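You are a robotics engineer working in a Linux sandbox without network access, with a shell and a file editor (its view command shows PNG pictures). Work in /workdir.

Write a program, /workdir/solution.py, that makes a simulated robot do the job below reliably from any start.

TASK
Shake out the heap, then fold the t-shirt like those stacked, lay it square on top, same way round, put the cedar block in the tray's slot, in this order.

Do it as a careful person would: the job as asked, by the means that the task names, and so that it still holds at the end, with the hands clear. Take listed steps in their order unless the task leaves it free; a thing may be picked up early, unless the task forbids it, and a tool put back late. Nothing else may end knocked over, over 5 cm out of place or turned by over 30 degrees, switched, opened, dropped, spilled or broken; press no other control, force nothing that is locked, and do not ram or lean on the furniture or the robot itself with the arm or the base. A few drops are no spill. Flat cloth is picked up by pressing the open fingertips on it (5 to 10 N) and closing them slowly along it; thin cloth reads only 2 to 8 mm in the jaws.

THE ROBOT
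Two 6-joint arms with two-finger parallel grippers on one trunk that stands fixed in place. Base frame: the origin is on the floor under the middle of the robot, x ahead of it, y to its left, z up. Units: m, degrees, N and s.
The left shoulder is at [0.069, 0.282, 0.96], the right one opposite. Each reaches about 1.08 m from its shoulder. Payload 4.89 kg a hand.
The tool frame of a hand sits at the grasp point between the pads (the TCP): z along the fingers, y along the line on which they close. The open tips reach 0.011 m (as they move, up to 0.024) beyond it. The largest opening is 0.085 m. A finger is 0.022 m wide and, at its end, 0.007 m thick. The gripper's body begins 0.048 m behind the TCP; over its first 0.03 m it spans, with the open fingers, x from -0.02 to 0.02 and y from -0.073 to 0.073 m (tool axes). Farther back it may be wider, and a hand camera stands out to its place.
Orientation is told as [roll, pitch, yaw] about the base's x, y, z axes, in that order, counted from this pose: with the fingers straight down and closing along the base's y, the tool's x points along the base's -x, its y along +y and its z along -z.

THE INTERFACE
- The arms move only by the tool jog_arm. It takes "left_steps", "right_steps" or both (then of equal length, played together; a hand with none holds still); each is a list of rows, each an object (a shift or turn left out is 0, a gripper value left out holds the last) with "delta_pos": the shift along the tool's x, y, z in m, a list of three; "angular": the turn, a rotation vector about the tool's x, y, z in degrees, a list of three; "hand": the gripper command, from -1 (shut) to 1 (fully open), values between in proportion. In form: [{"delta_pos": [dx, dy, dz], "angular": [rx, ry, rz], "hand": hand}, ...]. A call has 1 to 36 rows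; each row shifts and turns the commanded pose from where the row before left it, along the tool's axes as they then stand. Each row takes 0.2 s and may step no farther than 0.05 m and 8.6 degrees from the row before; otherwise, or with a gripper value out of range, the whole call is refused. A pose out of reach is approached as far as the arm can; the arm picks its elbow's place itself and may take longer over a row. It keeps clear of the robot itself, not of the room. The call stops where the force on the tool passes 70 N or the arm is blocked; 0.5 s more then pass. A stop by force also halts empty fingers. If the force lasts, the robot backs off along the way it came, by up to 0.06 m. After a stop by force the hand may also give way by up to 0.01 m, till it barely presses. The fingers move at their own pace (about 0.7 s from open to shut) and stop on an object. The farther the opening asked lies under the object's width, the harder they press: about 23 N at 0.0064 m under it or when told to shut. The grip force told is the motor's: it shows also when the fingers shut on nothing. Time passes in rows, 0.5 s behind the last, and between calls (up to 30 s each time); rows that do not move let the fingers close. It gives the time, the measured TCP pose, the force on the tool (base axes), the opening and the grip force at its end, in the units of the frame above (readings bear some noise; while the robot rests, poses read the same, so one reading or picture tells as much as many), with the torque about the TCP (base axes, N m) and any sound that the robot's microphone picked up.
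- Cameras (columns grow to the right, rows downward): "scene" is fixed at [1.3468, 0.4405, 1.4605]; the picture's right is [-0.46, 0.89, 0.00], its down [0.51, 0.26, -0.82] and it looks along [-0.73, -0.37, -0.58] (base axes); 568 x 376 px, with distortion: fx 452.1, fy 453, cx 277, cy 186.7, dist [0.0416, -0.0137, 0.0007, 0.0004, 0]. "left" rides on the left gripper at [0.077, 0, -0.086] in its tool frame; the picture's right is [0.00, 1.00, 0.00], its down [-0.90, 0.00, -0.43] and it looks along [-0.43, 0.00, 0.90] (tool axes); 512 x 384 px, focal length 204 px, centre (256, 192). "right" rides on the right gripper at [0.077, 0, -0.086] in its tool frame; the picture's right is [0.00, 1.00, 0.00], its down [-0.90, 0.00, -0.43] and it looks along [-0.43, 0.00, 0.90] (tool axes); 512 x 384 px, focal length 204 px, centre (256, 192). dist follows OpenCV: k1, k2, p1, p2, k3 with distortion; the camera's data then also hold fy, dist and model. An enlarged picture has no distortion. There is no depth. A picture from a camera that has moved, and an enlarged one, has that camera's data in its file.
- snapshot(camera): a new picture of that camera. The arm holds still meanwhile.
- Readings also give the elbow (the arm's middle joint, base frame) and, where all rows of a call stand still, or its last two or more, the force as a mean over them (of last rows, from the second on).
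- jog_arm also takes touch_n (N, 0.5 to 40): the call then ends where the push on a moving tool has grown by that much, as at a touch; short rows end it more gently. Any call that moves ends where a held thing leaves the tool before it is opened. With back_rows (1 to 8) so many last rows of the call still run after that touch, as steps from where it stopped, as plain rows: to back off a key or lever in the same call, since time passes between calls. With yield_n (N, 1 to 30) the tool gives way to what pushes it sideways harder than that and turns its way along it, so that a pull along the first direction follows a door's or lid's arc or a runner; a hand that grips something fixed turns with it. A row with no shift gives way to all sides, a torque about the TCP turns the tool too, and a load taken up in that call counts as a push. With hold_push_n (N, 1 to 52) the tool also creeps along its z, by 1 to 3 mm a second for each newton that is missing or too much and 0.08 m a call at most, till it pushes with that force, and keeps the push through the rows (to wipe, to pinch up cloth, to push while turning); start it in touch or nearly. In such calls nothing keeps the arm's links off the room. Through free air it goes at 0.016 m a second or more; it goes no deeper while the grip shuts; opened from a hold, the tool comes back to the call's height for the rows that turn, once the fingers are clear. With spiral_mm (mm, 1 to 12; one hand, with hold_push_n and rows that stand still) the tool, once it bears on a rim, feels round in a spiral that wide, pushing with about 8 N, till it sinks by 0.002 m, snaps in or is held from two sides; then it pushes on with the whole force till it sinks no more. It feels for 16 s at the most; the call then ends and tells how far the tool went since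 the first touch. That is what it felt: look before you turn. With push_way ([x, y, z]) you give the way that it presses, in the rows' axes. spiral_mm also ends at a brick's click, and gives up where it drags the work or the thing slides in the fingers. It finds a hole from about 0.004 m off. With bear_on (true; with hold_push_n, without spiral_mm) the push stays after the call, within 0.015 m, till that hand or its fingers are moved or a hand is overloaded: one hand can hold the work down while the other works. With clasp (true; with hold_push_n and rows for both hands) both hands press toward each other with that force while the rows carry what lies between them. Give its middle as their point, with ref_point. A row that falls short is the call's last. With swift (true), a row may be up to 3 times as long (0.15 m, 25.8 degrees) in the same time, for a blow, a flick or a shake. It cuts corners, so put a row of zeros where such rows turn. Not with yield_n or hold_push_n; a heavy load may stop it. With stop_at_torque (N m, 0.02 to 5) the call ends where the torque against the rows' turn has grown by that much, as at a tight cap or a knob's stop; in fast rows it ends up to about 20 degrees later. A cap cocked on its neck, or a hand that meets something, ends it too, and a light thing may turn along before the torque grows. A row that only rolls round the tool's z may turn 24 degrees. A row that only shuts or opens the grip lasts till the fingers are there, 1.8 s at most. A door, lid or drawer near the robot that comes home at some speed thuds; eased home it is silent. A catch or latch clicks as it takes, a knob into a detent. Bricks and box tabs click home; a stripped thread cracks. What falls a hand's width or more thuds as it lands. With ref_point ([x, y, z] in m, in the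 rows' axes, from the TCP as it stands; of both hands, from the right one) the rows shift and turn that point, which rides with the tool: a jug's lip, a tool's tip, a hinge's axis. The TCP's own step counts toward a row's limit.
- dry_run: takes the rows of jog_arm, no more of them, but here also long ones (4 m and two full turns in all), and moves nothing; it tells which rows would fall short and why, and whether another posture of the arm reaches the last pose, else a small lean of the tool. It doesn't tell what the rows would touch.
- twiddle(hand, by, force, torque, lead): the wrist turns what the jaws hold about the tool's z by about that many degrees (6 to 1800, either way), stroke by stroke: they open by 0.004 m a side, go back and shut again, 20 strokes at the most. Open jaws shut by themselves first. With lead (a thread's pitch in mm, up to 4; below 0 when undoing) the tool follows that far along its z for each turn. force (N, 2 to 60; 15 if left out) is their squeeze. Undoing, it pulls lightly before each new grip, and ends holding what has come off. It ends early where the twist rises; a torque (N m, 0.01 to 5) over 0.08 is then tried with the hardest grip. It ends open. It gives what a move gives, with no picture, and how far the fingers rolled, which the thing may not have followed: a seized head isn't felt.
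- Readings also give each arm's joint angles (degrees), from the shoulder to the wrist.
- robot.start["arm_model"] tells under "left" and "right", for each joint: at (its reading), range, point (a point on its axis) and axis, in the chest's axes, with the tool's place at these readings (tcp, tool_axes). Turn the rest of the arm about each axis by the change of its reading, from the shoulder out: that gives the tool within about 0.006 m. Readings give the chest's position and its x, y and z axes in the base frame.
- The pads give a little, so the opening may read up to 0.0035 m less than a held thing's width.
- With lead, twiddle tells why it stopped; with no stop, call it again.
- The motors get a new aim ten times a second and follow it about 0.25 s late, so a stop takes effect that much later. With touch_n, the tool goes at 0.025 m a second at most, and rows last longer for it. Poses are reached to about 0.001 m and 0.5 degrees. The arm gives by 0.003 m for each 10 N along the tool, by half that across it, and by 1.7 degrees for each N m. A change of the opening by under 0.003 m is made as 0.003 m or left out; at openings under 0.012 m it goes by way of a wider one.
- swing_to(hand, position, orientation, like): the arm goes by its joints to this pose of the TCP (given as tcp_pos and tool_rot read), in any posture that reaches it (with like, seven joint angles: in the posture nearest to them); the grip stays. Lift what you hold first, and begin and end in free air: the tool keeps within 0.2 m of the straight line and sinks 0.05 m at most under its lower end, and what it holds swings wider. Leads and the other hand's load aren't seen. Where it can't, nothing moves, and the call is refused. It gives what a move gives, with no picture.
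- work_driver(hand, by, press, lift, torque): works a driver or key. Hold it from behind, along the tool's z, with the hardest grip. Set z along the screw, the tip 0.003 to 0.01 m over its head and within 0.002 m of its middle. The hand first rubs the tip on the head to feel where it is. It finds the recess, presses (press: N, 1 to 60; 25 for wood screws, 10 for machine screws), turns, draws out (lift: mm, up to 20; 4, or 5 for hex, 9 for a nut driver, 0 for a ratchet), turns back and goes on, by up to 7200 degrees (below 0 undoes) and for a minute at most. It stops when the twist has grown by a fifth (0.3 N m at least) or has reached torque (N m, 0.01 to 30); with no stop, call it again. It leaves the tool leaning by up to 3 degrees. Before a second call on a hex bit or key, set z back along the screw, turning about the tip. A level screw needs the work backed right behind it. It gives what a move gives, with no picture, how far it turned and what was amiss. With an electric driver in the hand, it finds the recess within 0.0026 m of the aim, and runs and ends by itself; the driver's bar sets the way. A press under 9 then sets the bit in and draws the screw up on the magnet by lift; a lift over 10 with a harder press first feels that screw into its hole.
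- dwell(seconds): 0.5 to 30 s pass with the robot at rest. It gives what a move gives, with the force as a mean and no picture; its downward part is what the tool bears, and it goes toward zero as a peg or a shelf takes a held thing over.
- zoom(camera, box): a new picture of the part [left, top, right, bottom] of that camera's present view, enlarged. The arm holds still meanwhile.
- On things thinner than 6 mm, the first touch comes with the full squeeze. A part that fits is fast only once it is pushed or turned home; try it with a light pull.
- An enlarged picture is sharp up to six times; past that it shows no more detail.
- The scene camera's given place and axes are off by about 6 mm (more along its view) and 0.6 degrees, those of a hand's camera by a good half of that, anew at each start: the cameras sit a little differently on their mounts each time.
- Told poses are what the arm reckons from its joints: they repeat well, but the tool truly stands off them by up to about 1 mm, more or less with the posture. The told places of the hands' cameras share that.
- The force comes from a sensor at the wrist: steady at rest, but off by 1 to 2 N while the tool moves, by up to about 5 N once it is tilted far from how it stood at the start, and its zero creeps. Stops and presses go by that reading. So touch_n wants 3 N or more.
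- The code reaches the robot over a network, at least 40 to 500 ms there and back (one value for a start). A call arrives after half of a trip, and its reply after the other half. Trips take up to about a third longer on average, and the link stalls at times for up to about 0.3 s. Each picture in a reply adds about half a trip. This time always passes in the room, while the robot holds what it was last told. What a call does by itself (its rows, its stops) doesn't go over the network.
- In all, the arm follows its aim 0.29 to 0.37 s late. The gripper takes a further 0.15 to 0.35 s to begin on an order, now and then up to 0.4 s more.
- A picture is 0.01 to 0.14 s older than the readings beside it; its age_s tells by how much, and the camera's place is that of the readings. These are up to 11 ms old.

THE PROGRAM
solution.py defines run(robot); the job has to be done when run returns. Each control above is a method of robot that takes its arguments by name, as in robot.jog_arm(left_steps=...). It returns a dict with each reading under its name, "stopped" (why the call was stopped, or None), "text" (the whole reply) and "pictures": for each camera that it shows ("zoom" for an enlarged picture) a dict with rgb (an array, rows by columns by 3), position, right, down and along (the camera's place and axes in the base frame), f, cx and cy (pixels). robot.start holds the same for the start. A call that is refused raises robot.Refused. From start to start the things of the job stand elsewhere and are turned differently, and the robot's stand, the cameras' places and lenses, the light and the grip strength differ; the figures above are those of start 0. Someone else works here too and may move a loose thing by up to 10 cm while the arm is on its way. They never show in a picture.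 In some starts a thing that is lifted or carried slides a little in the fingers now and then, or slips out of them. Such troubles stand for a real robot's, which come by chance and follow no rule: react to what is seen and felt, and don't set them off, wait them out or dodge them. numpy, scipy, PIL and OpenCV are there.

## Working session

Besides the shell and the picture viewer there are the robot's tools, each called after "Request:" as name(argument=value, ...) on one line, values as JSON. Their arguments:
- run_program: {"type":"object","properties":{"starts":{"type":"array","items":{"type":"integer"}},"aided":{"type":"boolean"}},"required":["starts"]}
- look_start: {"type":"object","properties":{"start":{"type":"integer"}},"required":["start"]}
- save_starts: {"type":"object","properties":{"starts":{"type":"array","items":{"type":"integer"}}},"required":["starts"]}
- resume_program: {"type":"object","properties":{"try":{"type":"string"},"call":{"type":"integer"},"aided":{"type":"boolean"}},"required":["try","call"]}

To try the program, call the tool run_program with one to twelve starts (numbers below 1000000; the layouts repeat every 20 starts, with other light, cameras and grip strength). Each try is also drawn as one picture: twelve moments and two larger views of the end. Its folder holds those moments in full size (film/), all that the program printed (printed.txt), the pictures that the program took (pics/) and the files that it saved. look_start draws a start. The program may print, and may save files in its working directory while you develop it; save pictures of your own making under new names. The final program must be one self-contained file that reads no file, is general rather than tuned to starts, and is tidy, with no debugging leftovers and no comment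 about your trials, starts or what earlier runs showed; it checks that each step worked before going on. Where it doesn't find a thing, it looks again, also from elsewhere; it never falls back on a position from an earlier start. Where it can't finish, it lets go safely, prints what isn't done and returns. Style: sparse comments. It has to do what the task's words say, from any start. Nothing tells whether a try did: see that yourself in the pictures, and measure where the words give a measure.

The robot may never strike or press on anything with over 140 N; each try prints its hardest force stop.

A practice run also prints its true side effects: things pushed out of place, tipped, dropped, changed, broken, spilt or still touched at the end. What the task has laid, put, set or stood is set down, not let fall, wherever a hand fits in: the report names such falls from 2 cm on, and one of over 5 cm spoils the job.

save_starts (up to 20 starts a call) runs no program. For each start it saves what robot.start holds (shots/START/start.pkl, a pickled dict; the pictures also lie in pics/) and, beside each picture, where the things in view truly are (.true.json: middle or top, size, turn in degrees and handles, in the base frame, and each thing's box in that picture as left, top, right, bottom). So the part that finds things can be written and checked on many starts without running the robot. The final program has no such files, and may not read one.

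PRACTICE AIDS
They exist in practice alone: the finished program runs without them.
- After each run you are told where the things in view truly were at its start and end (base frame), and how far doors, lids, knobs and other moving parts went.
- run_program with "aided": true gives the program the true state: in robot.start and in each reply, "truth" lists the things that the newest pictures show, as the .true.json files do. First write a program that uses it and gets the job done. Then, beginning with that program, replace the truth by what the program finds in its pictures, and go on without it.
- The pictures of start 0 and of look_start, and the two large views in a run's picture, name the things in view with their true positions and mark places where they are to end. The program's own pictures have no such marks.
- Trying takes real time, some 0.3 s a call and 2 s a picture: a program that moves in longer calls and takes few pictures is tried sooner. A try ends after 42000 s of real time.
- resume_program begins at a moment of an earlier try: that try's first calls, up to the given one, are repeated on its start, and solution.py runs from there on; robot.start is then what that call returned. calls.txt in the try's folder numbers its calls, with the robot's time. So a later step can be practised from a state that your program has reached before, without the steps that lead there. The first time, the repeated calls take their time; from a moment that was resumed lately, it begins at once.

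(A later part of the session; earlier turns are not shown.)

```bash
cd /workdir; ls; wc -l dev/*.py solution.py; ls runs | tail -20
```

```text
dev
pics
runs
shots
solution.py
start0
   230 dev/core.py
    15 dev/crop.py
    50 dev/devlog.py
    20 dev/e1.py
     8 dev/e2.py
    85 dev/e3.py
    49 dev/e4.py
    34 dev/e5.py
    16 dev/e6.py
    67 dev/fake.py
    30 dev/harness.py
   562 dev/job.py
    15 dev/lib.py
    62 dev/lib0.py
    18 dev/mont.py
   281 dev/see.py
    25 dev/t10.py
    11 dev/t11.py
     7 dev/t12.py
    14 dev/t3.py
    10 dev/t4.py
    11 dev/t5.py
    19 dev/t6.py
    10 dev/t7.py
    18 dev/t8.py
    20 dev/t9.py
    54 dev/tools.py
  1123 solution.py
  2864 total
005_start7
005_start8
006_start0
006_start1
006_start2
007_start0
007_start1
007_start2
008_start0
008_start1
008_start2
008_start3
008_start4
008_start5
009_start0
009_start1
009_start2
009_start3
009_start7
009_start8
```

```bash
cd /workdir; cat dev/job.py
```

```text
def turned(R, yaw=0.0, tilt=0.0):
    """R tilted ahead and then turned about the vertical."""
    return Rotation.from_euler('yz', [-tilt, yaw], degrees=True).as_matrix() @ R


def blend(a, b, share):
    return a @ Rotation.from_rotvec(share * turn_between(a, b), degrees=True).as_matrix()


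V = dict(taper=0.018, down=0.12, roll=35, speed=1.0)  # DEV


def facing(hand, way):
    """The heading of this direction, counted the way round that the hand's wrist prefers."""
    return (heading(way) + 90 * SIDE[hand] + 180) % 360 - 180 - 90 * SIDE[hand]


class Job:
    def __init__(self, bot):
        self.bot, self.tee = bot, Tee()
        self.table, self.edge, self.line = 0.85, 0.6, 0.05
        self.tint = self.pile_tint = self.pile = self.pile_top = self.pile_size = self.slot = self.tray_home = None

    # Looking

    def posts(self):
        return {'left': (vec(0.72, self.line + 0.07, self.table + 0.4), aim(-5, 5)),
                'right': (vec(0.6, self.line - 0.3, self.table + 0.33), aim(20, 10))}

    def aside(self, hand):
        return {hand: (vec(0.55, 0.35 * SIDE[hand], self.table + 0.33), aim())}

    def retire(self, path=None):
        (path or self.bot.path(True)).dodge(self.posts(), speed=0.55, gaps=dict.fromkeys(HANDS, MAX_GAP)).play()

    def cloth(self, hand, height=0.006):
        plan = Plan(self.bot.picture(hand), self.table + height)
        patches = plan.patches(plan.like(self.tint), 0.003)
        return patches[0] if patches else None

    def look(self, path=None):
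        self.retire(path)
        for hand in HANDS:
            patch = self.cloth(hand)
            if patch:
                return patch
        raise Trouble('the t-shirt is not in sight')

    def hover(self, hand, point, height):
        """A picture from straight above this point."""
        spot = vec(point[0] + 0.02, point[1], self.table + height)
        R = next((R for R in (aim(0, lean) for lean in range(0, 40, 5)) if reaches(hand, spot, R)), aim(0, 40))
        self.bot.path(True).to({hand: (spot, R)}, speed=0.5, gaps={hand: MAX_GAP}).play()
        return self.bot.picture(hand)

    def touch(self, hand, point, high, low):
        """The height at which the fingertips meet something, or None."""
        R = aim()
        self.bot.path(True).to({hand: tcp(at(point, high + 0.05), R)}, speed=0.5, gaps={hand: 0.02}) \
            .to({hand: tcp(at(point, high), R)}, speed=0.15).play()
        free = self.bot.path().to({hand: tcp(at(point, low), R)}, speed=0.025).play(touch_n=4)
        height = self.bot.pos(hand)[2] - tip_length(0.02)
        self.bot.path().by({hand: 0.08 * UP}).play()
        return None if free else height

    def survey(self):
        self.retire()
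        pics = [self.bot.picture(h) for h in HANDS]
        self.table = level_height(pics, (0.62, -0.35), (0.92, 0.35), np.arange(0.7, 1.0, 0.005))
        plan = Plan(pics[0], self.table)
        self.edge = table_edge(plan, (-0.2, 0.4))
        ahead = plan.xy[..., 0]
        things = plan.patches((np.linalg.norm(plan.tint, axis=-1) > 0.3) & plan.seen & (ahead > self.edge) & (ahead < 1.0), 0.012)
        if len(things) < 2:
            raise Trouble('the heap and the pile are not both in sight')
        heap = min(things[:3], key=lambda t: abs(t.middle[1]))
        pile = next(t for t in things if t is not heap)
        self.tint, self.pile_tint = heap.tint, pile.tint
        bare = max((vec(self.edge + 0.05, y) for y in np.arange(0, 0.21, 0.05)), key=heap.outside)
        touched = self.touch('left', bare, self.table + 0.025, self.table - 0.025)
        if touched is None:
            raise Trouble('the table top was not felt')
        self.table = touched
        self.pile_top = self.table + 0.07
        eye = plan.eye[:2]
        self.pile = (eye + (pile.middle - eye) * 0.87, 0.0)
        self.find_pile()
        touched = self.touch('left', self.pile[0], self.table + 0.12, self.table + 0.02)
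        self.pile_top = touched + 0.001 if touched else self.pile_top
        self.find_pile()
        self.tray_home = self.slot
        self.bot.log('survey', self.table, self.edge, self.tint, self.pile_tint, self.pile, self.pile_top, self.pile_size, self.slot)  # DEV

    def find_pile(self):
        for shift in ((0, -0.05), (0, -0.15), (-0.05, 0.08), (0, -0.25)):
            pic = self.hover('left', self.pile[0] + shift, 0.3)
            plan = Plan(pic, self.pile_top - 0.012)
            for patch in plan.patches(plan.like(self.pile_tint), 0.015):
                middle, size, turn = patch.box()
                rims = Plan(pic, self.table + 0.018, middle - 0.26, middle + 0.26, 0.001)
                centre, slot_turn, clearness = find_slot(rims, middle, turn, np.arange(-0.18, -0.125, 0.002))
                if clearness > 0.15:
                    self.pile, self.pile_size, self.slot = (middle, (turn + slot_turn) / 2), size + 0.012, (centre, slot_turn)
                    return
        raise Trouble('the pile and the tray are not in sight')

    # Taking hold of cloth

    def pinch(self, spots, gap=0.034, thickness=0.002, least_lean=0, onward=None, path=None):
        """spots: hand -> (where the jaws shall meet, the way from there to the outer finger or None, yaw).
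        onward: hand -> points that the fingertips have to reach next."""
        bot = self.bot
        routes = {}
        for h, (point, out, _) in spots.items():
            first = at(point if out is None else point + gap / 2 * out, self.table)
            routes[h] = [first, first + 0.065 * UP] + (onward[h] if onward else [])
        rotations = postures(routes, {h: spot[2] for h, spot in spots.items()}, least_lean)
        low, slide = {}, {}
        for h, (point, out, _) in spots.items():
            R = rotations[h]
            across = unit(R[:2, 1])
            slide[h] = np.zeros(3) if out is None else at(-gap / 2 * across * np.sign(across @ out), 0)
            rise = thickness + 0.011 * abs(R[2, 0]) + 0.004
            low[h] = (at(point, self.table + rise) - slide[h] - tip_length(gap) * R[:, 2], R)
        path = path or bot.path(True)
        path.dodge({h: (p + 0.055 * UP, R) for h, (p, R) in low.items()}, speed=0.55, gaps=dict.fromkeys(spots, gap))
        if not path.wait(1).to(low, speed=0.15).play():
            raise Trouble('a hand did not get to the cloth')
        sink = {h: np.clip(0.0003 * (8 - bot.force(h)[2]) + (0.004 if bot.force(h)[2] < 3 else 0), -0.004, 0.0064) for h in spots}
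        path = bot.path().by({h: -sink[h] * UP for h in spots}).wait(1)
        for k in range(5, -1, -1):
            path.by({h: slide[h] / 6 for h in spots}, gaps=dict.fromkeys(spots, gap * k / 6))
        path.wait(1, dict.fromkeys(spots, 0.0)).play()
        self.check_hold(spots)

    def check_hold(self, hands):
        for h in hands:
            if self.bot.gap(h) < 0.001:
                raise Trouble('the %s hand holds no cloth' % h)

    def carry(self, path, hands=HANDS, **options):
        arrived = path.play(**options)
        self.check_hold(hands)
        if not arrived and 'touch_n' not in options:
            raise Trouble('a move with the cloth fell short')

    def pinch_edges(self, patch, points, out, inset=0.027, **options):
        """Both hands clip an edge of the patch near these points."""
        spots = {}
        for h, point in points.items():
            found = patch.edge(point, out)
            if found is None:
                raise Trouble('the cloth is not where it was expected')
            spots[h] = (found - inset * out, out, facing(h, points[OTHER[h]] - point))
        self.pinch(spots, **options)

    def let_go(self):
        """Lay down whatever the hands still hold."""
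        bot = self.bot
        holders = [h for h in HANDS if 0.001 < bot.gap(h) < 0.02]
        bot.path().by({h: max(0.0, self.table + 0.2 - bot.pos(h)[2]) * UP for h in HANDS},
                      gaps={h: MAX_GAP for h in HANDS if h not in holders}).play()
        if len(holders) == 2:
            self.lay(0.3, self.edge + 0.05, min(0.4, np.linalg.norm(bot.pos('left') - bot.pos('right')) / 2))
        elif holders:
            hand = holders[0]
            bot.path(True).to(self.aside(OTHER[hand]), speed=0.5).play()
            self.trail(hand)
            bot.path().wait(2, {hand: 0.06}).by({hand: 0.1 * UP}).play()

    # Shaking out

    def shake(self, path, hands):
        for d in (0.06, -0.12, 0.12, -0.12, 0.06):
            path.by({h: vec(-0.4 * d, 0, d) for h in hands}, speed=0.7)
        return path.wait(2)

    def pair(self, x, y, height, half, tilt, lean=10):
        return {h: tcp(vec(x, y + SIDE[h] * half, self.table + height), clip_pose(h, tilt, lean)) for h in HANDS}

    def span(self):
        tips = [self.bot.pos(h) + 0.024 * self.bot.rot(h)[:, 2] for h in HANDS]
        return np.linalg.norm(tips[0] - tips[1])

    def hang(self, drop, slack, shakes):
        """Lift the cloth by both hands, draw it taut and shake it; gives half the distance between the hands."""
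        bot = self.bot
        half = self.span() / 2 - 0.004
        path = bot.path(True).by(dict.fromkeys(HANDS, 0.055 * UP))
        self.carry(path.to(self.pair(0.79, self.line + 0.02, drop + 0.08, half, 45), speed=0.35))
        for k in range(max(shakes, 1)):
            pull = min(slack, 0.235 - self.span() / 2)
            if pull > 0.003:
                self.carry(bot.path().by({h: vec(0, SIDE[h] * pull, 0) for h in HANDS}, speed=0.025), touch_n=3)
            if k < shakes:
                self.carry(self.shake(bot.path(True).by({h: vec(0, -SIDE[h] * 0.005, 0) for h in HANDS}), HANDS))
        self.bot.snap('scene', 'hang')  # DEV
        return self.span() / 2 - (0 if shakes else 0.003)

    def lay(self, drop, end, half):
        """Drag the hanging cloth flat towards the robot and let go of it at x = end."""
        wide = max(0.0, half - 0.12)
        path = self.bot.path(True).to(self.pair(self.edge + 0.425 - 0.7 * wide, self.line + wide, drop, half, 65), speed=0.3)
        self.carry(path.wait(1).to(self.pair(end, self.line, 0.022, half, 30), speed=0.28))
        path = self.bot.path(True).wait(1, dict.fromkeys(HANDS, 0.04))
        path.by(dict.fromkeys(HANDS, vec(-0.035, 0, 0.012)), speed=0.1).by(dict.fromkeys(HANDS, vec(-0.01, 0, 0.09)))
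        self.retire(path)

    def lay_ahead(self, drop, half):
        """Draw the hanging shirt onto the table over its edge, and let go when its lower end has come up."""
        path = self.bot.path(True).to(self.pair(self.edge - 0.06, self.line, drop + 0.03, half, 25, 15), speed=0.3, ease=True)
        path.wait(1).to(self.pair(self.edge - 0.04, self.line, drop, half, 25, 15), speed=0.2)
        self.carry(path.to(self.pair(self.edge + drop + 0.012, self.line, 0.016, half, 25, 20), speed=0.28))
        self.bot.snap('scene', 'ahead')  # DEV
        path = self.bot.path(True).wait(1, dict.fromkeys(HANDS, 0.03))
        path.by(dict.fromkeys(HANDS, vec(0.02, 0, 0.004)), speed=0.08).by(dict.fromkeys(HANDS, vec(-0.015, 0, 0.055)))
        self.retire(path)

    def trail(self, hand):
        """Shake the cloth that one hand holds and lay it out in a line across the table."""
        s = SIDE[hand]
        path = self.bot.path(True).by({hand: 0.06 * UP})
        path.to({hand: (vec(0.74, self.line, self.table + 0.47), aim(-25 * s, 60))}, speed=0.4)
        self.shake(path, [hand]).to({hand: (vec(0.73, self.line - 0.16 * s, self.table + 0.45), aim(-35 * s, 65))}, speed=0.3)
        path.to({hand: (vec(0.76, self.line + 0.02 * s, self.table + 0.24), aim(-40 * s, 40))}, speed=0.3)
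        self.carry(path.to({hand: (vec(0.78, self.line + 0.23 * s, self.table + 0.06), clip_pose(hand, 0, 20))}, speed=0.3), [hand])

    def spread_by_ends(self, patch):
        ends = dict(zip(HANDS, sorted(patch.ends(), key=lambda p: -p[1])))
        spots = {h: (patch.inward(ends[h], 0.02), None, facing(h, ends[OTHER[h]] - ends[h])) for h in HANDS}
        self.pinch(spots, gap=0.045, thickness=0.004, least_lean=15)
        self.lay(0.3, self.edge + 0.05, self.hang(0.32, 0.15, 2))

    def spread_by_lowest(self, patch):
        """Hang the shirt from one hand and take what hung lowest with the other, till two far corners are held."""
        bot = self.bot
        tip = min(patch.ends(), key=lambda p: abs(p[0] - 0.76))
        hand = 'left' if tip[1] > self.line else 'right'
        point = patch.inward(tip, 0.02)
        height = self.pile_top - self.table if point[1] > self.pile[0][1] - 0.1 else 0.0
        self.pinch({hand: (point, None, -30 * SIDE[hand])}, gap=0.045, thickness=0.004 + height)
        for k in range(3):
            take = OTHER[hand]
            bot.path(True).to(self.aside(take), speed=0.5).play()
            self.trail(hand)
            bot.path(True).to({take: (vec(0.8, self.line + 0.13 * SIDE[take], self.table + 0.28), aim(0, 15))}, speed=0.5).play()
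            patch, held = self.cloth(take), bot.pos(hand)[:2]
            if patch is None:
                raise Trouble('the t-shirt is not in sight')
            tip = patch.rim[np.argmax(np.linalg.norm(patch.rim - held, axis=1) * ((patch.rim - held)[:, 1] * SIDE[take] > 0))]
            self.pinch({take: (patch.inward(tip, 0.02), None, facing(take, held - tip))}, gap=0.04, least_lean=15)
            if self.span() > 0.37 or k == 2:
                break
            bot.path().wait(2, {hand: MAX_GAP}).by({hand: 0.1 * UP}).play()
            hand = take
        self.lay(0.3, self.edge + 0.05, self.hang(0.32, 0.08, 1))

    def take_edge(self, lie, own, down):
        """Clip the hem or the shoulders; tells whether that edge was the far one."""
        out = unit(lie.place((own[0, 0] + 0.01 * down, 0)) - lie.place((own[0, 0] - 0.01 * down, 0)))
        left, right = sorted(lie.place(own), key=lambda p: -p[1])
        self.pinch_edges(lie.patch, {'left': left, 'right': right}, out)
        return out[0] * (left - right)[1] > out[1] * (left - right)[0]

    def spread_by_hem(self, lie):
        """Lift the shirt by its hem and lay it face down with its collar towards the robot."""
        far = self.take_edge(lie, Tee.HEM - (0, 0.02) * np.sign(Tee.HEM), 1)
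        if lie.front_up(self.tint) == far:
            self.change_hands('left' if far else 'right')
        self.lay_ahead(0.365, self.hang(0.365, 0.02, 1))

    def spread_by_shoulders(self, lie):
        self.take_edge(lie, Tee.SHOULDERS, -1)
        self.lay(0.335, self.edge + 0.045, self.hang(0.335, 0.02, 1))

    def change_hands(self, far):
        """Put the two grips down one behind the other and take them up again the other way round."""
        bot, half = self.bot, self.span() / 2 - 0.003

        def tips(share, shift, height):
            across = axes(-90 * SIDE[far] * share)[:, 1]
            return {h: at((self.edge + 0.185, self.line + shift) + SIDE[h] * half * across, self.table + height) for h in HANDS}

        stages = [(0.33, 0.07, 0.27), (0.67, 0.01, 0.16), (1, -0.09, 0.02)]
        last = postures({h: [tips(1, -0.09, 0.02)[h], tips(1, -0.115, 0.08)[h]] for h in HANDS},
< truncated lines 288-296 >
...dict.fromkeys(HANDS, 0.055 * UP))
        apart = {h: (vec(0.76, self.line - 0.05 + SIDE[h] * 0.17, self.table + 0.25), clip_pose(h, 15, 0)) for h in HANDS}
        patch = self.look(path.dodge(apart, speed=0.5))
        self.pinch_edges(patch, points, vec(0, -1), path=bot.path(True).to(apart, speed=0.55))

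    def shake_out(self):
        """Spread the shirt again and again, till it lies flat and face down with its collar towards the robot."""
        crumpled = nearly = 0
        for _ in range(10):
            try:
                patch = self.look()
                lie = self.tee.fit(patch)
                self.bot.zoom('left', [106, 40, 406, 265], 'state')  # DEV
                self.bot.log('STATE misfit', lie.misfit * 1000, 'area', patch.area, 'flat', lie.flat, 'origin', lie.origin, 'd', lie.frame[:, 0], 'front', lie.front_up(self.tint), 'sh', lie.free(Tee.SHOULDERS), 'hem', lie.free(Tee.HEM), 'off', vec(*[lie.off(x) for x in (Tee.HEM, Tee.SIDES, Tee.CUFFS)]))  # DEV
                if self.ready_to_fold(lie):
                    nearly += 1
                    if nearly > 1 or (lie.off(Tee.CUFFS) < 0.025 and lie.off(Tee.HEM, Tee.SIDES) < 0.011):
                        return lie
                if lie.free(Tee.HEM):
                    self.spread_by_hem(lie)
                elif lie.free(Tee.SHOULDERS):
                    self.spread_by_shoulders(lie)
                else:
                    crumpled += 1
                    (self.spread_by_ends if crumpled == 1 else self.spread_by_lowest)(patch)
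            except Trouble as trouble:
                print('Spreading the shirt again:', trouble)
                self.bot.log('TROUBLE', trouble)  # DEV
                self.let_go()
        raise Trouble('the t-shirt would not lie flat')

    def ready_to_fold(self, lie):
        hem = lie.place((Tee.LENGTH, 0))
        return (lie.flat and lie.misfit < 0.011 and lie.frame[0, 0] > 0.98 and lie.front_up(self.tint) is False
                and abs(hem[0] - self.edge - 0.39) < 0.02 and abs(hem[1] - self.line) < 0.05)

    # Folding

    def arc(self, point, radius, way, height, share):
        angle = share * math.pi
        return at(point + radius * (1 - math.cos(angle)) * way, self.table + 0.003 + 0.85 * radius * math.sin(angle) + height * share)

    def fold_over(self, flaps, way, finish, **options):
        """flaps: hand -> (point, its distance from the fold, height at the end, yaw). Turns the flap over;
        finish gives a hand's last rotation from its first."""
        bot = self.bot
        self.pinch({h: (flap[0], -way, flap[3]) for h, flap in flaps.items()}, **options)
        start = {h: bot.rot(h) for h in HANDS}
        path = bot.path()
        for share in np.linspace(0, 1, 10)[1:]:
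            path.to({h: tcp(self.arc(point, radius, way, height, share), blend(start[h], finish(h, start[h]), share))
                     for h, (point, radius, height, _) in flaps.items()}, speed=0.17)
        self.carry(path)
        self.bot.snap('scene', 'over')  # DEV
        path = bot.path(True)
        for gap in (0.015, 0.03):
            path.by(dict.fromkeys(HANDS, at(0.008 * way, 0)), gaps=dict.fromkeys(HANDS, gap))
        path.wait(1, dict.fromkeys(HANDS, 0.03)).by(dict.fromkeys(HANDS, at(0.025 * way, 0.004)), speed=0.08)
        return self.look(path.by(dict.fromkeys(HANDS, vec(-0.025, 0, 0.05))))

    def fold_side(self, lie, hand, second):
        """This hand takes the hem corner on its own side, the other one the sleeve."""
        out = SIDE[hand] * lie.frame[:, 1]
        half = self.pile_size[1] / 2
        flaps = {}
        for h, down, inset, width, height in ((hand, Tee.LENGTH - 0.028, 0.024, half - V['taper'], 0.014),
                                              (OTHER[hand], V['down'], 0.03, half - 0.002, 0.028 if second else 0.02)):
            spine = lie.origin + down * lie.frame[:, 0]
            found = lie.patch.edge(spine + 0.16 * out, out, 0.08)
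            if found is None:
                raise Trouble('the side of the shirt is not where it was expected')
            point = found - inset * out
            flaps[h] = (point, (point - spine) @ out - (width + 0.005), height, heading(lie.frame[:, 0]))
        onward = {h: [self.arc(point, radius, -out, height, share) for share in (0.3, 0.6, 1.0)]
                  + [at(point - (2 * radius + 0.04) * out, self.table + 0.025)] for h, (point, radius, height, _) in flaps.items()}
        roll = Rotation.from_rotvec(SIDE[hand] * V['roll'] * at(lie.frame[:, 0], 0), degrees=True).as_matrix()
        return self.fold_over(flaps, -out, lambda h, R: R if h == hand else roll @ R, gap=0.032, least_lean=15, onward=onward)

    def fold_in_half(self, patch, turn):
        frame = axes(turn)
        (top, _), (bottom, _) = patch.extent(frame)
        local = patch.points @ frame
        sides = np.percentile(local[(local[:, 0] > bottom - 0.04), 1], [99, 1])
        fold = top + self.pile_size[0] - 0.01
        flaps = {}
        for h, side in zip(HANDS, sides):
            across = sides.mean() + SIDE[h] * max(0.042, np.ptp(sides) / 2 - 0.027)
            point = patch.edge(frame @ (bottom, across), frame[:, 0]) - 0.027 * frame[:, 0]
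            flaps[h] = (point, point @ frame[:, 0] - fold, 0.034, turn - 75 * SIDE[h])
        return self.fold_over(flaps, -frame[:, 0], lambda h, R: turned(clip_pose(h, 40, 28), turn), gap=0.04, thickness=0.004, least_lean=25)

    def fold(self, lie):
        patch = self.fold_side(lie, 'left', False)
        self.bot.zoom('left', [106, 50, 406, 275], 'fold1')  # DEV
        again = self.tee.fit(patch)
        self.bot.log('FOLD1', again.misfit * 1000, again.origin, again.frame[:, 0])  # DEV
        if not again.flat and again.misfit < 0.008 and again.frame[:, 0] @ lie.frame[:, 0] > 0.98 and np.linalg.norm(again.origin - lie.origin) < 0.03:
            lie = again
        lie.patch = patch
        patch = self.fold_side(lie, 'right', True)
        self.bot.zoom('left', [106, 50, 406, 275], 'fold2')  # DEV
        self.bot.log('FOLD2', *patch.box())  # DEV
        turn = patch.lengthwise()
        patch = self.fold_in_half(patch, turn)
        self.bot.zoom('left', [106, 50, 406, 275], 'fold3')  # DEV
        self.bot.log('FOLD3', *patch.box(), turn)  # DEV
        return patch, turn

    # Stacking

    def find_slot(self):
        centre, turn = self.slot
        pic = self.hover('left', centre + (0, 0.02), 0.3)
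        rims = Plan(pic, self.table + 0.018, centre - 0.26, centre + 0.26, 0.001)
        found, turn, clearness = find_slot(rims, centre, turn, np.arange(-0.11, 0.11, 0.002))
        if clearness < 0.15:
            raise Trouble("the tray's slot is not in sight")
        self.slot = (found, turn)

    def slide_tray(self, shift):
        """Take the slot's outer wall and slide the tray over the table."""
        bot, (centre, turn) = self.bot, self.slot
        grip, R = tcp(at(centre - (SLOT[1] + WALL) / 2 * axes(turn)[:, 1], self.table + 0.009), aim(turn))
        bot.path(True).to({'left': (grip + 0.13 * UP, R)}, speed=0.5, gaps={'left': 0.028}).wait(1).to({'left': (grip + 0.02 * UP, R)}).play()
        if bot.path().to({'left': (grip, R)}, speed=0.025).play(touch_n=6):
            bot.path().wait(1, {'left': 0.0}).play()
            if bot.gap('left') > 0.003:
                bot.path().by({'left': at(shift, 0)}, speed=0.1, ease=True).play()
                self.slot = (centre + (bot.pos('left') - grip)[:2], turn)
        bot.path().wait(1, {'left': 0.022}).by({'left': 0.16 * UP}).play()

    def over_pile(self, middle, turn, ahead, height, half, tilt):
        return {h: tcp(at(middle + axes(turn) @ (ahead, SIDE[h] * half), self.pile_top + height),
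                       turned(clip_pose(h, tilt, 25), turn)) for h in HANDS}

    def draw_tray_near(self, patch):
        """Bring the pile within reach of both hands."""
        self.find_pile()
        (middle, turn), (centre, slot_turn) = self.pile, self.slot
        corners = centre + (SLOT / 2 + WALL) * np.array([(1, -1), (-1, -1)]) @ axes(slot_turn).T
        sideways = min(0.0, patch.rim[:, 1].max() + 0.02 - corners[:, 1].min())
        for back in np.arange(0, middle[0] - self.edge - 0.075, 0.005):
            shift = vec(-back, sideways)
            if reaches('right', *self.over_pile(middle + shift, turn, self.pile_size[0] / 2 + 0.015, 0.2, 0.06, 62)['right']):
                break
        self.slide_tray(shift)
        self.pile = (middle + shift, turn)
        self.find_pile()
        self.bot.log('TRAY', shift, self.pile, self.slot)  # DEV

    def stack(self, turn):
        """Lift the shirt by its closed edge, so that it turns front up, and drag it flat onto the pile."""
        bot = self.bot
        self.retire()
        patch = self.cloth('left', 0.015)
        frame = axes(turn)
        local = patch.points @ frame
        middle = frame @ (patch.extent(frame)[:, 0].mean(), local[:, 1].mean())
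        half = np.ptp(np.percentile(local[local[:, 0] > middle @ frame[:, 0] + 0.03, 1], [2, 98])) / 2 - 0.025
        edges = {h: patch.edge(middle + frame @ (0.1, SIDE[h] * half), frame[:, 0]) for h in HANDS}
        ahead = np.mean([(edge - middle) @ frame[:, 0] for edge in edges.values()]) - 0.028
        spots = {h: (middle + frame @ (ahead, SIDE[h] * half), frame[:, 0], turn - 90 * SIDE[h]) for h in HANDS}
        self.pinch(spots, gap=0.045, thickness=0.004, least_lean=25)
        half = self.span() / 2
        path = bot.path(True).by(dict.fromkeys(HANDS, vec(-0.03, 0, 0.08)), speed=0.15 * V['speed'])
        lifted = self.pile_top - self.table + 0.22
        path.to({h: tcp(at(middle + frame @ (-0.03, SIDE[h] * half), self.table + lifted), turned(clip_pose(h, 40, 25), turn))
                 for h in HANDS}, speed=0.2 * V['speed'])
        target, turn = self.pile
        reach = self.pile_size[0] / 2
        path.to(self.over_pile(target, turn, 0.03, 0.22, half, 55), speed=0.2 * V['speed'], ease=True)
        path.to(self.over_pile(target, turn, reach + 0.012, 0.185, half, 62), speed=0.12 * V['speed'])
        if V['speed'] == 1:  # DEV
            self.carry(path.wait(1))  # DEV
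            self.bot.snap('scene', 'pilehang')  # DEV
            path = bot.path()  # DEV
        self.carry(path.wait(1).to(self.over_pile(target, turn, -reach + 0.018, 0.022, half, 45), speed=0.15 * V['speed']))
        self.bot.snap('scene', 'pilelaid')  # DEV
        back = at(-axes(turn)[:, 0], 0)
        path = bot.path(True).wait(1, dict.fromkeys(HANDS, 0.04)).by(dict.fromkeys(HANDS, 0.05 * back + 0.015 * UP), speed=0.08)
        self.retire(path.by(dict.fromkeys(HANDS, 0.02 * back + 0.1 * UP)))
        plan = Plan(self.hover('left', target, 0.3), self.pile_top + 0.012)
        self.bot.zoom('left', [146, 70, 366, 235], 'stacked')  # DEV
        self.bot.snap('scene', 'stacked')  # DEV
        self.bot.log('STACKED', *plan.patches(plan.like(self.tint), 0.003)[0].box(), self.pile)  # DEV

    def return_tray(self):
        for _ in range(3):
            self.find_slot()
            shift = self.tray_home[0] - self.slot[0]
            if np.linalg.norm(shift) < 0.02:
                return
            self.slide_tray(shift)
        raise Trouble('the tray is not back in its place')

    # The block

    def locate_block(self, hand, near, floor):
        found = find_block(Plan(self.hover(hand, near, 0.22), floor + BLOCK[2] - 0.003))
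        return found if found and np.linalg.norm(found[0] - near) < 0.2 else None

    def search_block(self):
        self.retire()
        views = [lambda: self.bot.picture('right'), lambda: self.bot.picture('left'),
                 lambda: self.hover('right', vec(0.8, -0.4), 0.25), lambda: self.hover('left', self.slot[0], 0.3)]
        for view in views:
            found = find_block(Plan(view(), self.table + BLOCK[2] - 0.005))
            if found:
                return found
        raise Trouble('the cedar block is not in sight')

    def in_slot(self, middle, turn):
        centre, slot_turn = self.slot
        corners = middle + (BLOCK[:2] / 2 * np.array([(1, 1), (1, -1), (-1, 1), (-1, -1)])) @ axes(turn).T
        return (np.abs((corners - centre) @ axes(slot_turn)) < SLOT / 2 + 0.002).all()

    def move_block(self, hand, middle, turn, target, target_turn, floor):
        """The left hand takes the block by its ends, to keep clear of the pile; the right one by its sides."""
        bot = self.bot
        offset, width = (90, BLOCK[0]) if hand == 'left' else (0, BLOCK[1])
        gap = min(MAX_GAP, width + 0.03)
        R = postures({hand: [at(middle, self.table + z) for z in (0, 0.1)]}, {hand: (turn + 90) % 180 - 90 + offset})[hand]
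        grip = at(middle, self.table + 0.005) - tip_length(width) * R[:, 2]
        path = bot.path(True).to({hand: (grip + 0.1 * UP, R), **self.aside(OTHER[hand])}, speed=0.4, gaps={hand: gap})
        path.wait(1).to({hand: (grip + 0.025 * UP, R)}).play()
        if bot.path().to({hand: (grip, R)}, speed=0.025).play(touch_n=5):
            bot.path().wait(1, {hand: width - 0.012}).play()
            if abs(bot.gap(hand) - width) < 0.008:
                R = turned(R, target_turn - ((turn + 90) % 180 - 90))
                down = at(target, floor + 0.005) - tip_length(width) * R[:, 2]
                path = bot.path().by({hand: 0.032 * UP}, speed=0.15).to({hand: (at(down, grip[2] + 0.032), R)}, speed=0.2, ease=True)
                if path.to({hand: (down + 0.012 * UP, R)}, speed=0.1).play():
                    bot.path().by({hand: -0.024 * UP}, speed=0.025).play(touch_n=3.5)
        bot.path().wait(1, {hand: gap}).by({hand: 0.14 * UP}).play()

    def place_block(self):
        for _ in range(7):
            middle, turn = self.search_block()
            hand = 'left' if reaches('left', at(middle, self.table + 0.13), aim()) else 'right'
            if hand == 'left':
                self.find_slot()
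            found = self.locate_block(hand, middle, self.table)
            if found is None:
                continue
            if self.in_slot(*found):
                return
            if hand == 'left':
                self.move_block(hand, *found, *self.slot, self.table + 0.006)
            else:
                self.move_block(hand, *found, vec(self.edge + 0.14, self.line), 0.0, self.table)
        raise Trouble('the cedar block is not in the slot')


def run(robot):
    job = Job(Bot(robot))
    job = Job(DevBot(robot))  # DEV
    V.update({0: dict(taper=0.018), 1: dict(taper=0.026, down=0.105), 2: dict(taper=0.026), 3: dict(taper=0.026, speed=1.7, roll=45, down=0.105),  # DEV
              7: dict(taper=0.018, speed=1.7, roll=45), 8: dict(taper=0.018, down=0.105)}.get(start_no(robot), {}))  # DEV
    job.survey()
    lie = job.shake_out()
    patch, turn = job.fold(lie)
    job.draw_tray_near(patch)
    job.stack(turn)
    return  # DEV
    job.return_tray()
    job.place_block()
    job.retire()
```

```bash
cd /workdir; cat dev/core.py; cat dev/devlog.py; sed -n 285,298p dev/job.py
```

```text
import itertools
import math

import cv2
import numpy as np
from scipy import ndimage, optimize
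from scipy.spatial.transform import Rotation

HANDS = ('left', 'right')
SIDE = {'left': 1.0, 'right': -1.0}
OTHER = {'left': 'right', 'right': 'left'}
DOWN = np.diag([-1.0, 1.0, -1.0])
MAX_GAP = 0.085
UP = np.array([0.0, 0.0, 1.0])
SLOT, WALL = np.array([0.228, 0.068]), 0.006
BLOCK = np.array([0.07, 0.032, 0.02])


class Trouble(Exception):
    """A step did not come off."""


def vec(*v):
    return np.array(v, float)


def unit(v):
    v = np.asarray(v, float)
    return v / (np.linalg.norm(v) + 1e-12)


def at(xy, z):
    return vec(xy[0], xy[1], z)


def axes(turn):
    """Columns: the x and y axes of a frame on the table that is turned by so many degrees."""
    c, s = math.cos(math.radians(turn)), math.sin(math.radians(turn))
    return np.array([[c, -s], [s, c]])


def heading(v):
    return math.degrees(math.atan2(v[1], v[0]))


def rpy(roll=0.0, pitch=0.0, yaw=0.0):
    return Rotation.from_euler('xyz', [roll, pitch, yaw], degrees=True).as_matrix() @ DOWN


def aim(yaw=0.0, lean=0.0, roll=0.0):
    """Fingers leaning from straight down towards the heading yaw; roll tips them along their closing line."""
    return rpy(roll, -lean, yaw)


def tip_length(gap):
    """How far the fingertips stand beyond the TCP at this opening."""
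    return math.sqrt(0.0575 ** 2 - (gap / 2 - 0.0055) ** 2) - 0.033


def clip_pose(hand, tilt, lean):
    """Jaws closing along x like a clip on an edge; the hand leans outwards and its fingers tilt ahead."""
    return Rotation.from_euler('y', -tilt, degrees=True).as_matrix() @ aim(-90 * SIDE[hand], lean)


def joints(hand, position, R):
    """The shoulder, the elbow and the three wrist joints at this pose."""
    shoulder, wrist = vec(0.06, 0.42 * SIDE[hand], 0.96), position - 0.242 * R[:, 2]
    dx, dy, _ = wrist - shoulder
    swing = math.atan2(dy, dx) + SIDE[hand] * math.asin(0.127 / math.hypot(dx, dy))
    lateral = vec(-math.sin(swing), math.cos(swing), 0)
    second = wrist - 0.1 * unit(np.cross(R[:, 2], lateral))
    first = second + 0.127 * SIDE[hand] * lateral
    span, way = np.linalg.norm(first - shoulder), unit(first - shoulder)
    along = min(0.425, (0.425 ** 2 - 0.392 ** 2 + span ** 2) / (2 * span))
    elbow = shoulder + along * way + math.sqrt(0.425 ** 2 - along ** 2) * np.cross(way, lateral)
    return [shoulder, elbow, first, second, wrist]


def reaches(hand, position, R):
    """Whether the arm gets to this pose with some bend left in its elbow."""
    shoulder, _, first, _, _ = joints(hand, position, R)
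    return np.linalg.norm(first - shoulder) < 0.806


def bulk(hand, position, R):
    """Balls that cover the forearm and the hand, as rows of centre and radius."""
    line = joints(hand, position, R)[1:] + [position - 0.09 * R[:, 2]]
    links = np.vstack([np.linspace(a, b, n) for a, b, n in zip(line, line[1:], (9, 3, 3, 4))])
    parts = np.array([(0, 0, 0.01), (0, 0.03, -0.03), (0, -0.03, -0.03), (0, 0.04, -0.07), (0, -0.04, -0.07), (0.075, 0, -0.09)])
    return np.vstack([np.c_[links, np.full(len(links), 0.05)], np.c_[position + parts @ R.T, np.full(len(parts), 0.025)]])


def clearance(a, b):
    return (np.linalg.norm(a[..., None, :3] - b[..., None, :, :3], axis=-1) - a[..., None, 3] - b[..., None, :, 3]).min()


def tcp(tip, R):
    """The pose that puts the middle between the fingertips at this point."""
    return tip - 0.024 * R[:, 2], R


def postures(routes, yaws, least_lean=0):
    """For each hand a rotation near its yaw, leaning only about the closing line, with which the
    fingertips can follow their route while the arms keep apart."""
    options = []
    for hand, route in routes.items():
        radial = heading(route[0][:2] - vec(0.06, 0.42 * SIDE[hand]))
        options.append([])
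        for turn, lean in itertools.product(range(-75, 76, 15), range(least_lean or -35, 41, 5)):
            R = aim(yaws[hand] + turn, lean)
            if abs(yaws[hand] + turn - radial) < 168 and all(reaches(hand, *tcp(p, R)) for p in route):
                cost = abs(lean - least_lean) + 2 * max(0, abs(lean) - 30) + abs(turn) + turn ** 2 / 60
                options[-1].append((cost, R, np.array([bulk(hand, *tcp(p, R)) for p in route])))
    for choice in sorted(itertools.product(*options), key=lambda c: sum(option[0] for option in c)):
        if len(choice) == 1 or clearance(choice[0][2], choice[1][2]) > 0.02:
            return {hand: option[1] for hand, option in zip(routes, choice)}
    raise Trouble('a point is out of reach')


def turn_between(a, b):
    return Rotation.from_matrix(a.T @ b).as_rotvec(degrees=True)


class Path:
    """Rows of poses and openings for both hands, played in as few calls as possible."""

    def __init__(self, bot, swift=False):
        self.bot, self.swift = bot, swift
        self.start = {h: (bot.pos(h), bot.rot(h), None) for h in HANDS}
        self.rows = []
        self.used = set()

    def end(self, hand):
        return (self.rows[-1] if self.rows else self.start)[hand]

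    def to(self, goals, speed=0.24, gaps=None, rows=1, ease=False):
        """Straight move; goals maps a hand to (position, rotation), either of which may be None."""
        gaps = gaps or {}
        step = min(speed * 0.2, 0.145 if self.swift else 0.049)
        turn = min(25.0 if self.swift else 8.4, max(8.4, step * 170))
        peak = 1.5 if ease else 1.0
        legs = {}
        for h in HANDS:
            p, R, _ = self.end(h)
            q, Q = goals.get(h, (None, None))
            shift = np.zeros(3) if q is None else q - p
            w = np.zeros(3) if Q is None else turn_between(R, Q)
            legs[h] = (p, R, shift, w)
            rows = max(rows, math.ceil(peak * np.linalg.norm(shift) / step - 1e-6),
                       math.ceil(peak * np.linalg.norm(w) / turn - 1e-6))
        self.used |= set(goals) | set(gaps)
        for i in range(1, rows + 1):
            t = i / rows
            t = t * t * (3 - 2 * t) if ease else t
            self.rows.append({h: (p + t * shift, R @ Rotation.from_rotvec(t * w, degrees=True).as_matrix(), gaps.get(h))
                              for h, (p, R, shift, w) in legs.items()})
        return self

    def room(self, first=0):
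        """How near the arms come to each other from this row on."""
        return min(clearance(*(bulk(h, *row[h][:2]) for h in HANDS)) for row in self.rows[first:])

    def dodge(self, goals, **kw):
        """Move the hands together if the arms stay apart that way, else one after the other."""
        first, tried = len(self.rows), []
        singly = [{h: goal} for h, goal in goals.items()]
        for order in ([goals], singly, singly[::-1]):
            del self.rows[first:]
            for part in order:
                self.to(part, **kw)
            if self.room(first) > 0.012:
                return self
            tried.append((self.room(first), self.rows[first:]))
        self.rows[first:] = max(tried, key=lambda t: t[0])[1]
        return self

    def by(self, shifts, **kw):
        return self.to({h: (self.end(h)[0] + d, None) for h, d in shifts.items()}, **kw)

    def wait(self, rows, gaps=None):
        return self.to({}, rows=rows, gaps=gaps)

    def play(self, **options):
        if self.swift:
            options['swift'] = True
        last = self.start
        for i in range(0, len(self.rows), 36):
            steps = {h: [] for h in self.used or HANDS}
            for row in self.rows[i:i + 36]:
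                for h in steps:
                    (p, R, _), (q, Q, gap) = last[h], row[h]
                    step = {'delta_pos': (R.T @ (q - p)).tolist(), 'angular': turn_between(R, Q).tolist()}
                    if gap is not None:
                        step['hand'] = float(np.clip(2 * gap / MAX_GAP - 1, -1, 1))
                    steps[h].append(step)
                last = row
            reply = self.bot.call('jog_arm', **{h + '_steps': s for h, s in steps.items()}, **options)
            if reply['stopped']:
                return False
        return all(np.linalg.norm(self.bot.pos(h) - last[h][0]) < 0.015 for h in self.used)


class Bot:
    def __init__(self, robot):
        self.robot = robot
        self.state = robot.start

    def call(self, name, **args):
        reply = getattr(self.robot, name)(**args)
        if 'left_tcp_pos' in reply:
            self.state = reply
        return reply

    def pos(self, hand):
        return np.array(self.state[hand + '_tcp_pos'], float)

    def rot(self, hand):
        return rpy(*self.state[hand + '_tool_rot'])

    def gap(self, hand):
        return self.state[hand + '_finger_gap']

    def force(self, hand):
        return np.array(self.state[hand + '_force'], float)

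    def picture(self, camera):
        return self.call('snapshot', camera=camera)['pictures'][camera]

    def path(self, swift=False):
        return Path(self, swift)

import pickle, time, json, os, sys
CAP = 245
class DevBot(Bot):
    def __init__(self, robot):
        super().__init__(robot)
        self.n = 0; self.k = 0; self.f = open('log.txt', 'a'); self.truth = robot.start.get('truth')
    def log(self, *a):
        f = lambda x: np.round(x, 3).tolist() if isinstance(x, (np.ndarray, float, np.floating)) else tuple(map(f, x)) if isinstance(x, tuple) else x
        print(*map(f, a), file=self.f); self.f.flush()
    def call(self, name, **args):
        t = time.time()
        if self.state['clock'] > CAP: print('cap'); sys.stdout.flush(); os._exit(0)
        r = super().call(name, **args); self.n += 1
        if r.get('truth'): self.truth = r['truth']
        if name not in ('snapshot', 'zoom'):
            s = self.state
            n = max(len(args.get('left_steps', [])), len(args.get('right_steps', [])))
            self.log('#%d %s n=%d t=%.1f real=%.0f' % (self.n, name, n, s['clock'], time.time() - t), (r.get('stopped') or '')[:60], {k: v for k, v in args.items() if 'steps' not in k} or '',
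                     *['| %s %s %s F%s g%.4f' % (h[0], np.round(s[h + '_tcp_pos'], 3).tolist(), np.round(s[h + '_tool_rot']).astype(int).tolist(), s[h + '_force'], s[h + '_finger_gap']) for h in HANDS if h + '_steps' in args or name != 'jog_arm'])
            for line in r['text'].split('\n'):
                if line and not line.startswith(('left_', 'right_', 'clock', 'chest')) and 'joints allow' not in line and 'as much as was asked' not in line: self.log('     !', line[:200])
            t = self.shirt()
            if t and r.get('truth') and t['own_corners'] != getattr(self, 'was', 0): self.was = t['own_corners']; self.log('     T', t['own_corners'], t['neck'], t['lies_open'], t['top_z'])
        return r
    def shirt(self):
        for t in self.truth or []:
            if 'lies_open' in t: return t
    def thing(self, name):
        for t in self.truth or []:
            if name in t['name']: return t
    def keep(self, pic, tag):
        self.k += 1
        name = 'p%02d_%s' % (self.k, tag)
        cv2.imwrite(name + '.png', pic['rgb'][:, :, ::-1])
        d = {k: (v.tolist() if isinstance(v, np.ndarray) else v) for k, v in pic.items() if k != 'rgb'}
        d['truth'] = self.shirt(); d['state'] = {k: v for k, v in self.state.items() if k.startswith(('left_', 'right_'))}
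        json.dump(d, open(name + '.json', 'w'))
        self.log('   #%d pic' % self.n, name)
        return pic
    def picture(self, camera):
        return self.snap(camera, 'look')
    def snap(self, cam, tag):
        return self.keep(self.call('snapshot', camera=cam)['pictures'][cam], tag + '_' + cam)
    def zoom(self, cam, box, tag):
        return self.keep(self.call('zoom', camera=cam, box=box)['pictures']['zoom'], tag + '_z' + cam)

def start_no(robot):
    xs = [1.3468, 1.322, 1.2621, 0.9779, 0.7984, 0.854, 1.6986, 1.2011, 1.3075, 1.0863, 0.8162, 0.7302, 1.3605, 0.8358, 1.1151, 1.2305, 0.7973, 1.0562, 1.1271, 1.3938]
    return int(np.argmin(np.abs(np.array(xs) - robot.start['pictures']['scene']['position'][0])))

        stages = [(0.33, 0.07, 0.27), (0.67, 0.01, 0.16), (1, -0.09, 0.02)]
        last = postures({h: [tips(1, -0.09, 0.02)[h], tips(1, -0.115, 0.08)[h]] for h in HANDS},
                        {h: -90 * SIDE[h] - 90 * SIDE[far] for h in HANDS})
        path = bot.path(True).by(dict.fromkeys(HANDS, 0.055 * UP))
        for share, shift, height in stages:
            path.to({h: tcp(tip, turned(turned(last[h], 90 * SIDE[far] * (1 - share)), tilt=45 * (1 - share)))
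                     for h, tip in tips(share, shift, height).items()}, speed=0.3)
        self.carry(path)
        points = {OTHER[h]: bot.pos(h)[:2] + 0.024 * bot.rot(h)[:2, 2] for h in HANDS}
        path = bot.path(True).wait(1, dict.fromkeys(HANDS, 0.04)).by(dict.fromkeys(HANDS, vec(0, -0.025, 0.005)), speed=0.1)
        path.by(dict.fromkeys(HANDS, 0.055 * UP))
        apart = {h: (vec(0.76, self.line - 0.05 + SIDE[h] * 0.17, self.table + 0.25), clip_pose(h, 15, 0)) for h in HANDS}
        patch = self.look(path.dodge(apart, speed=0.5))
```

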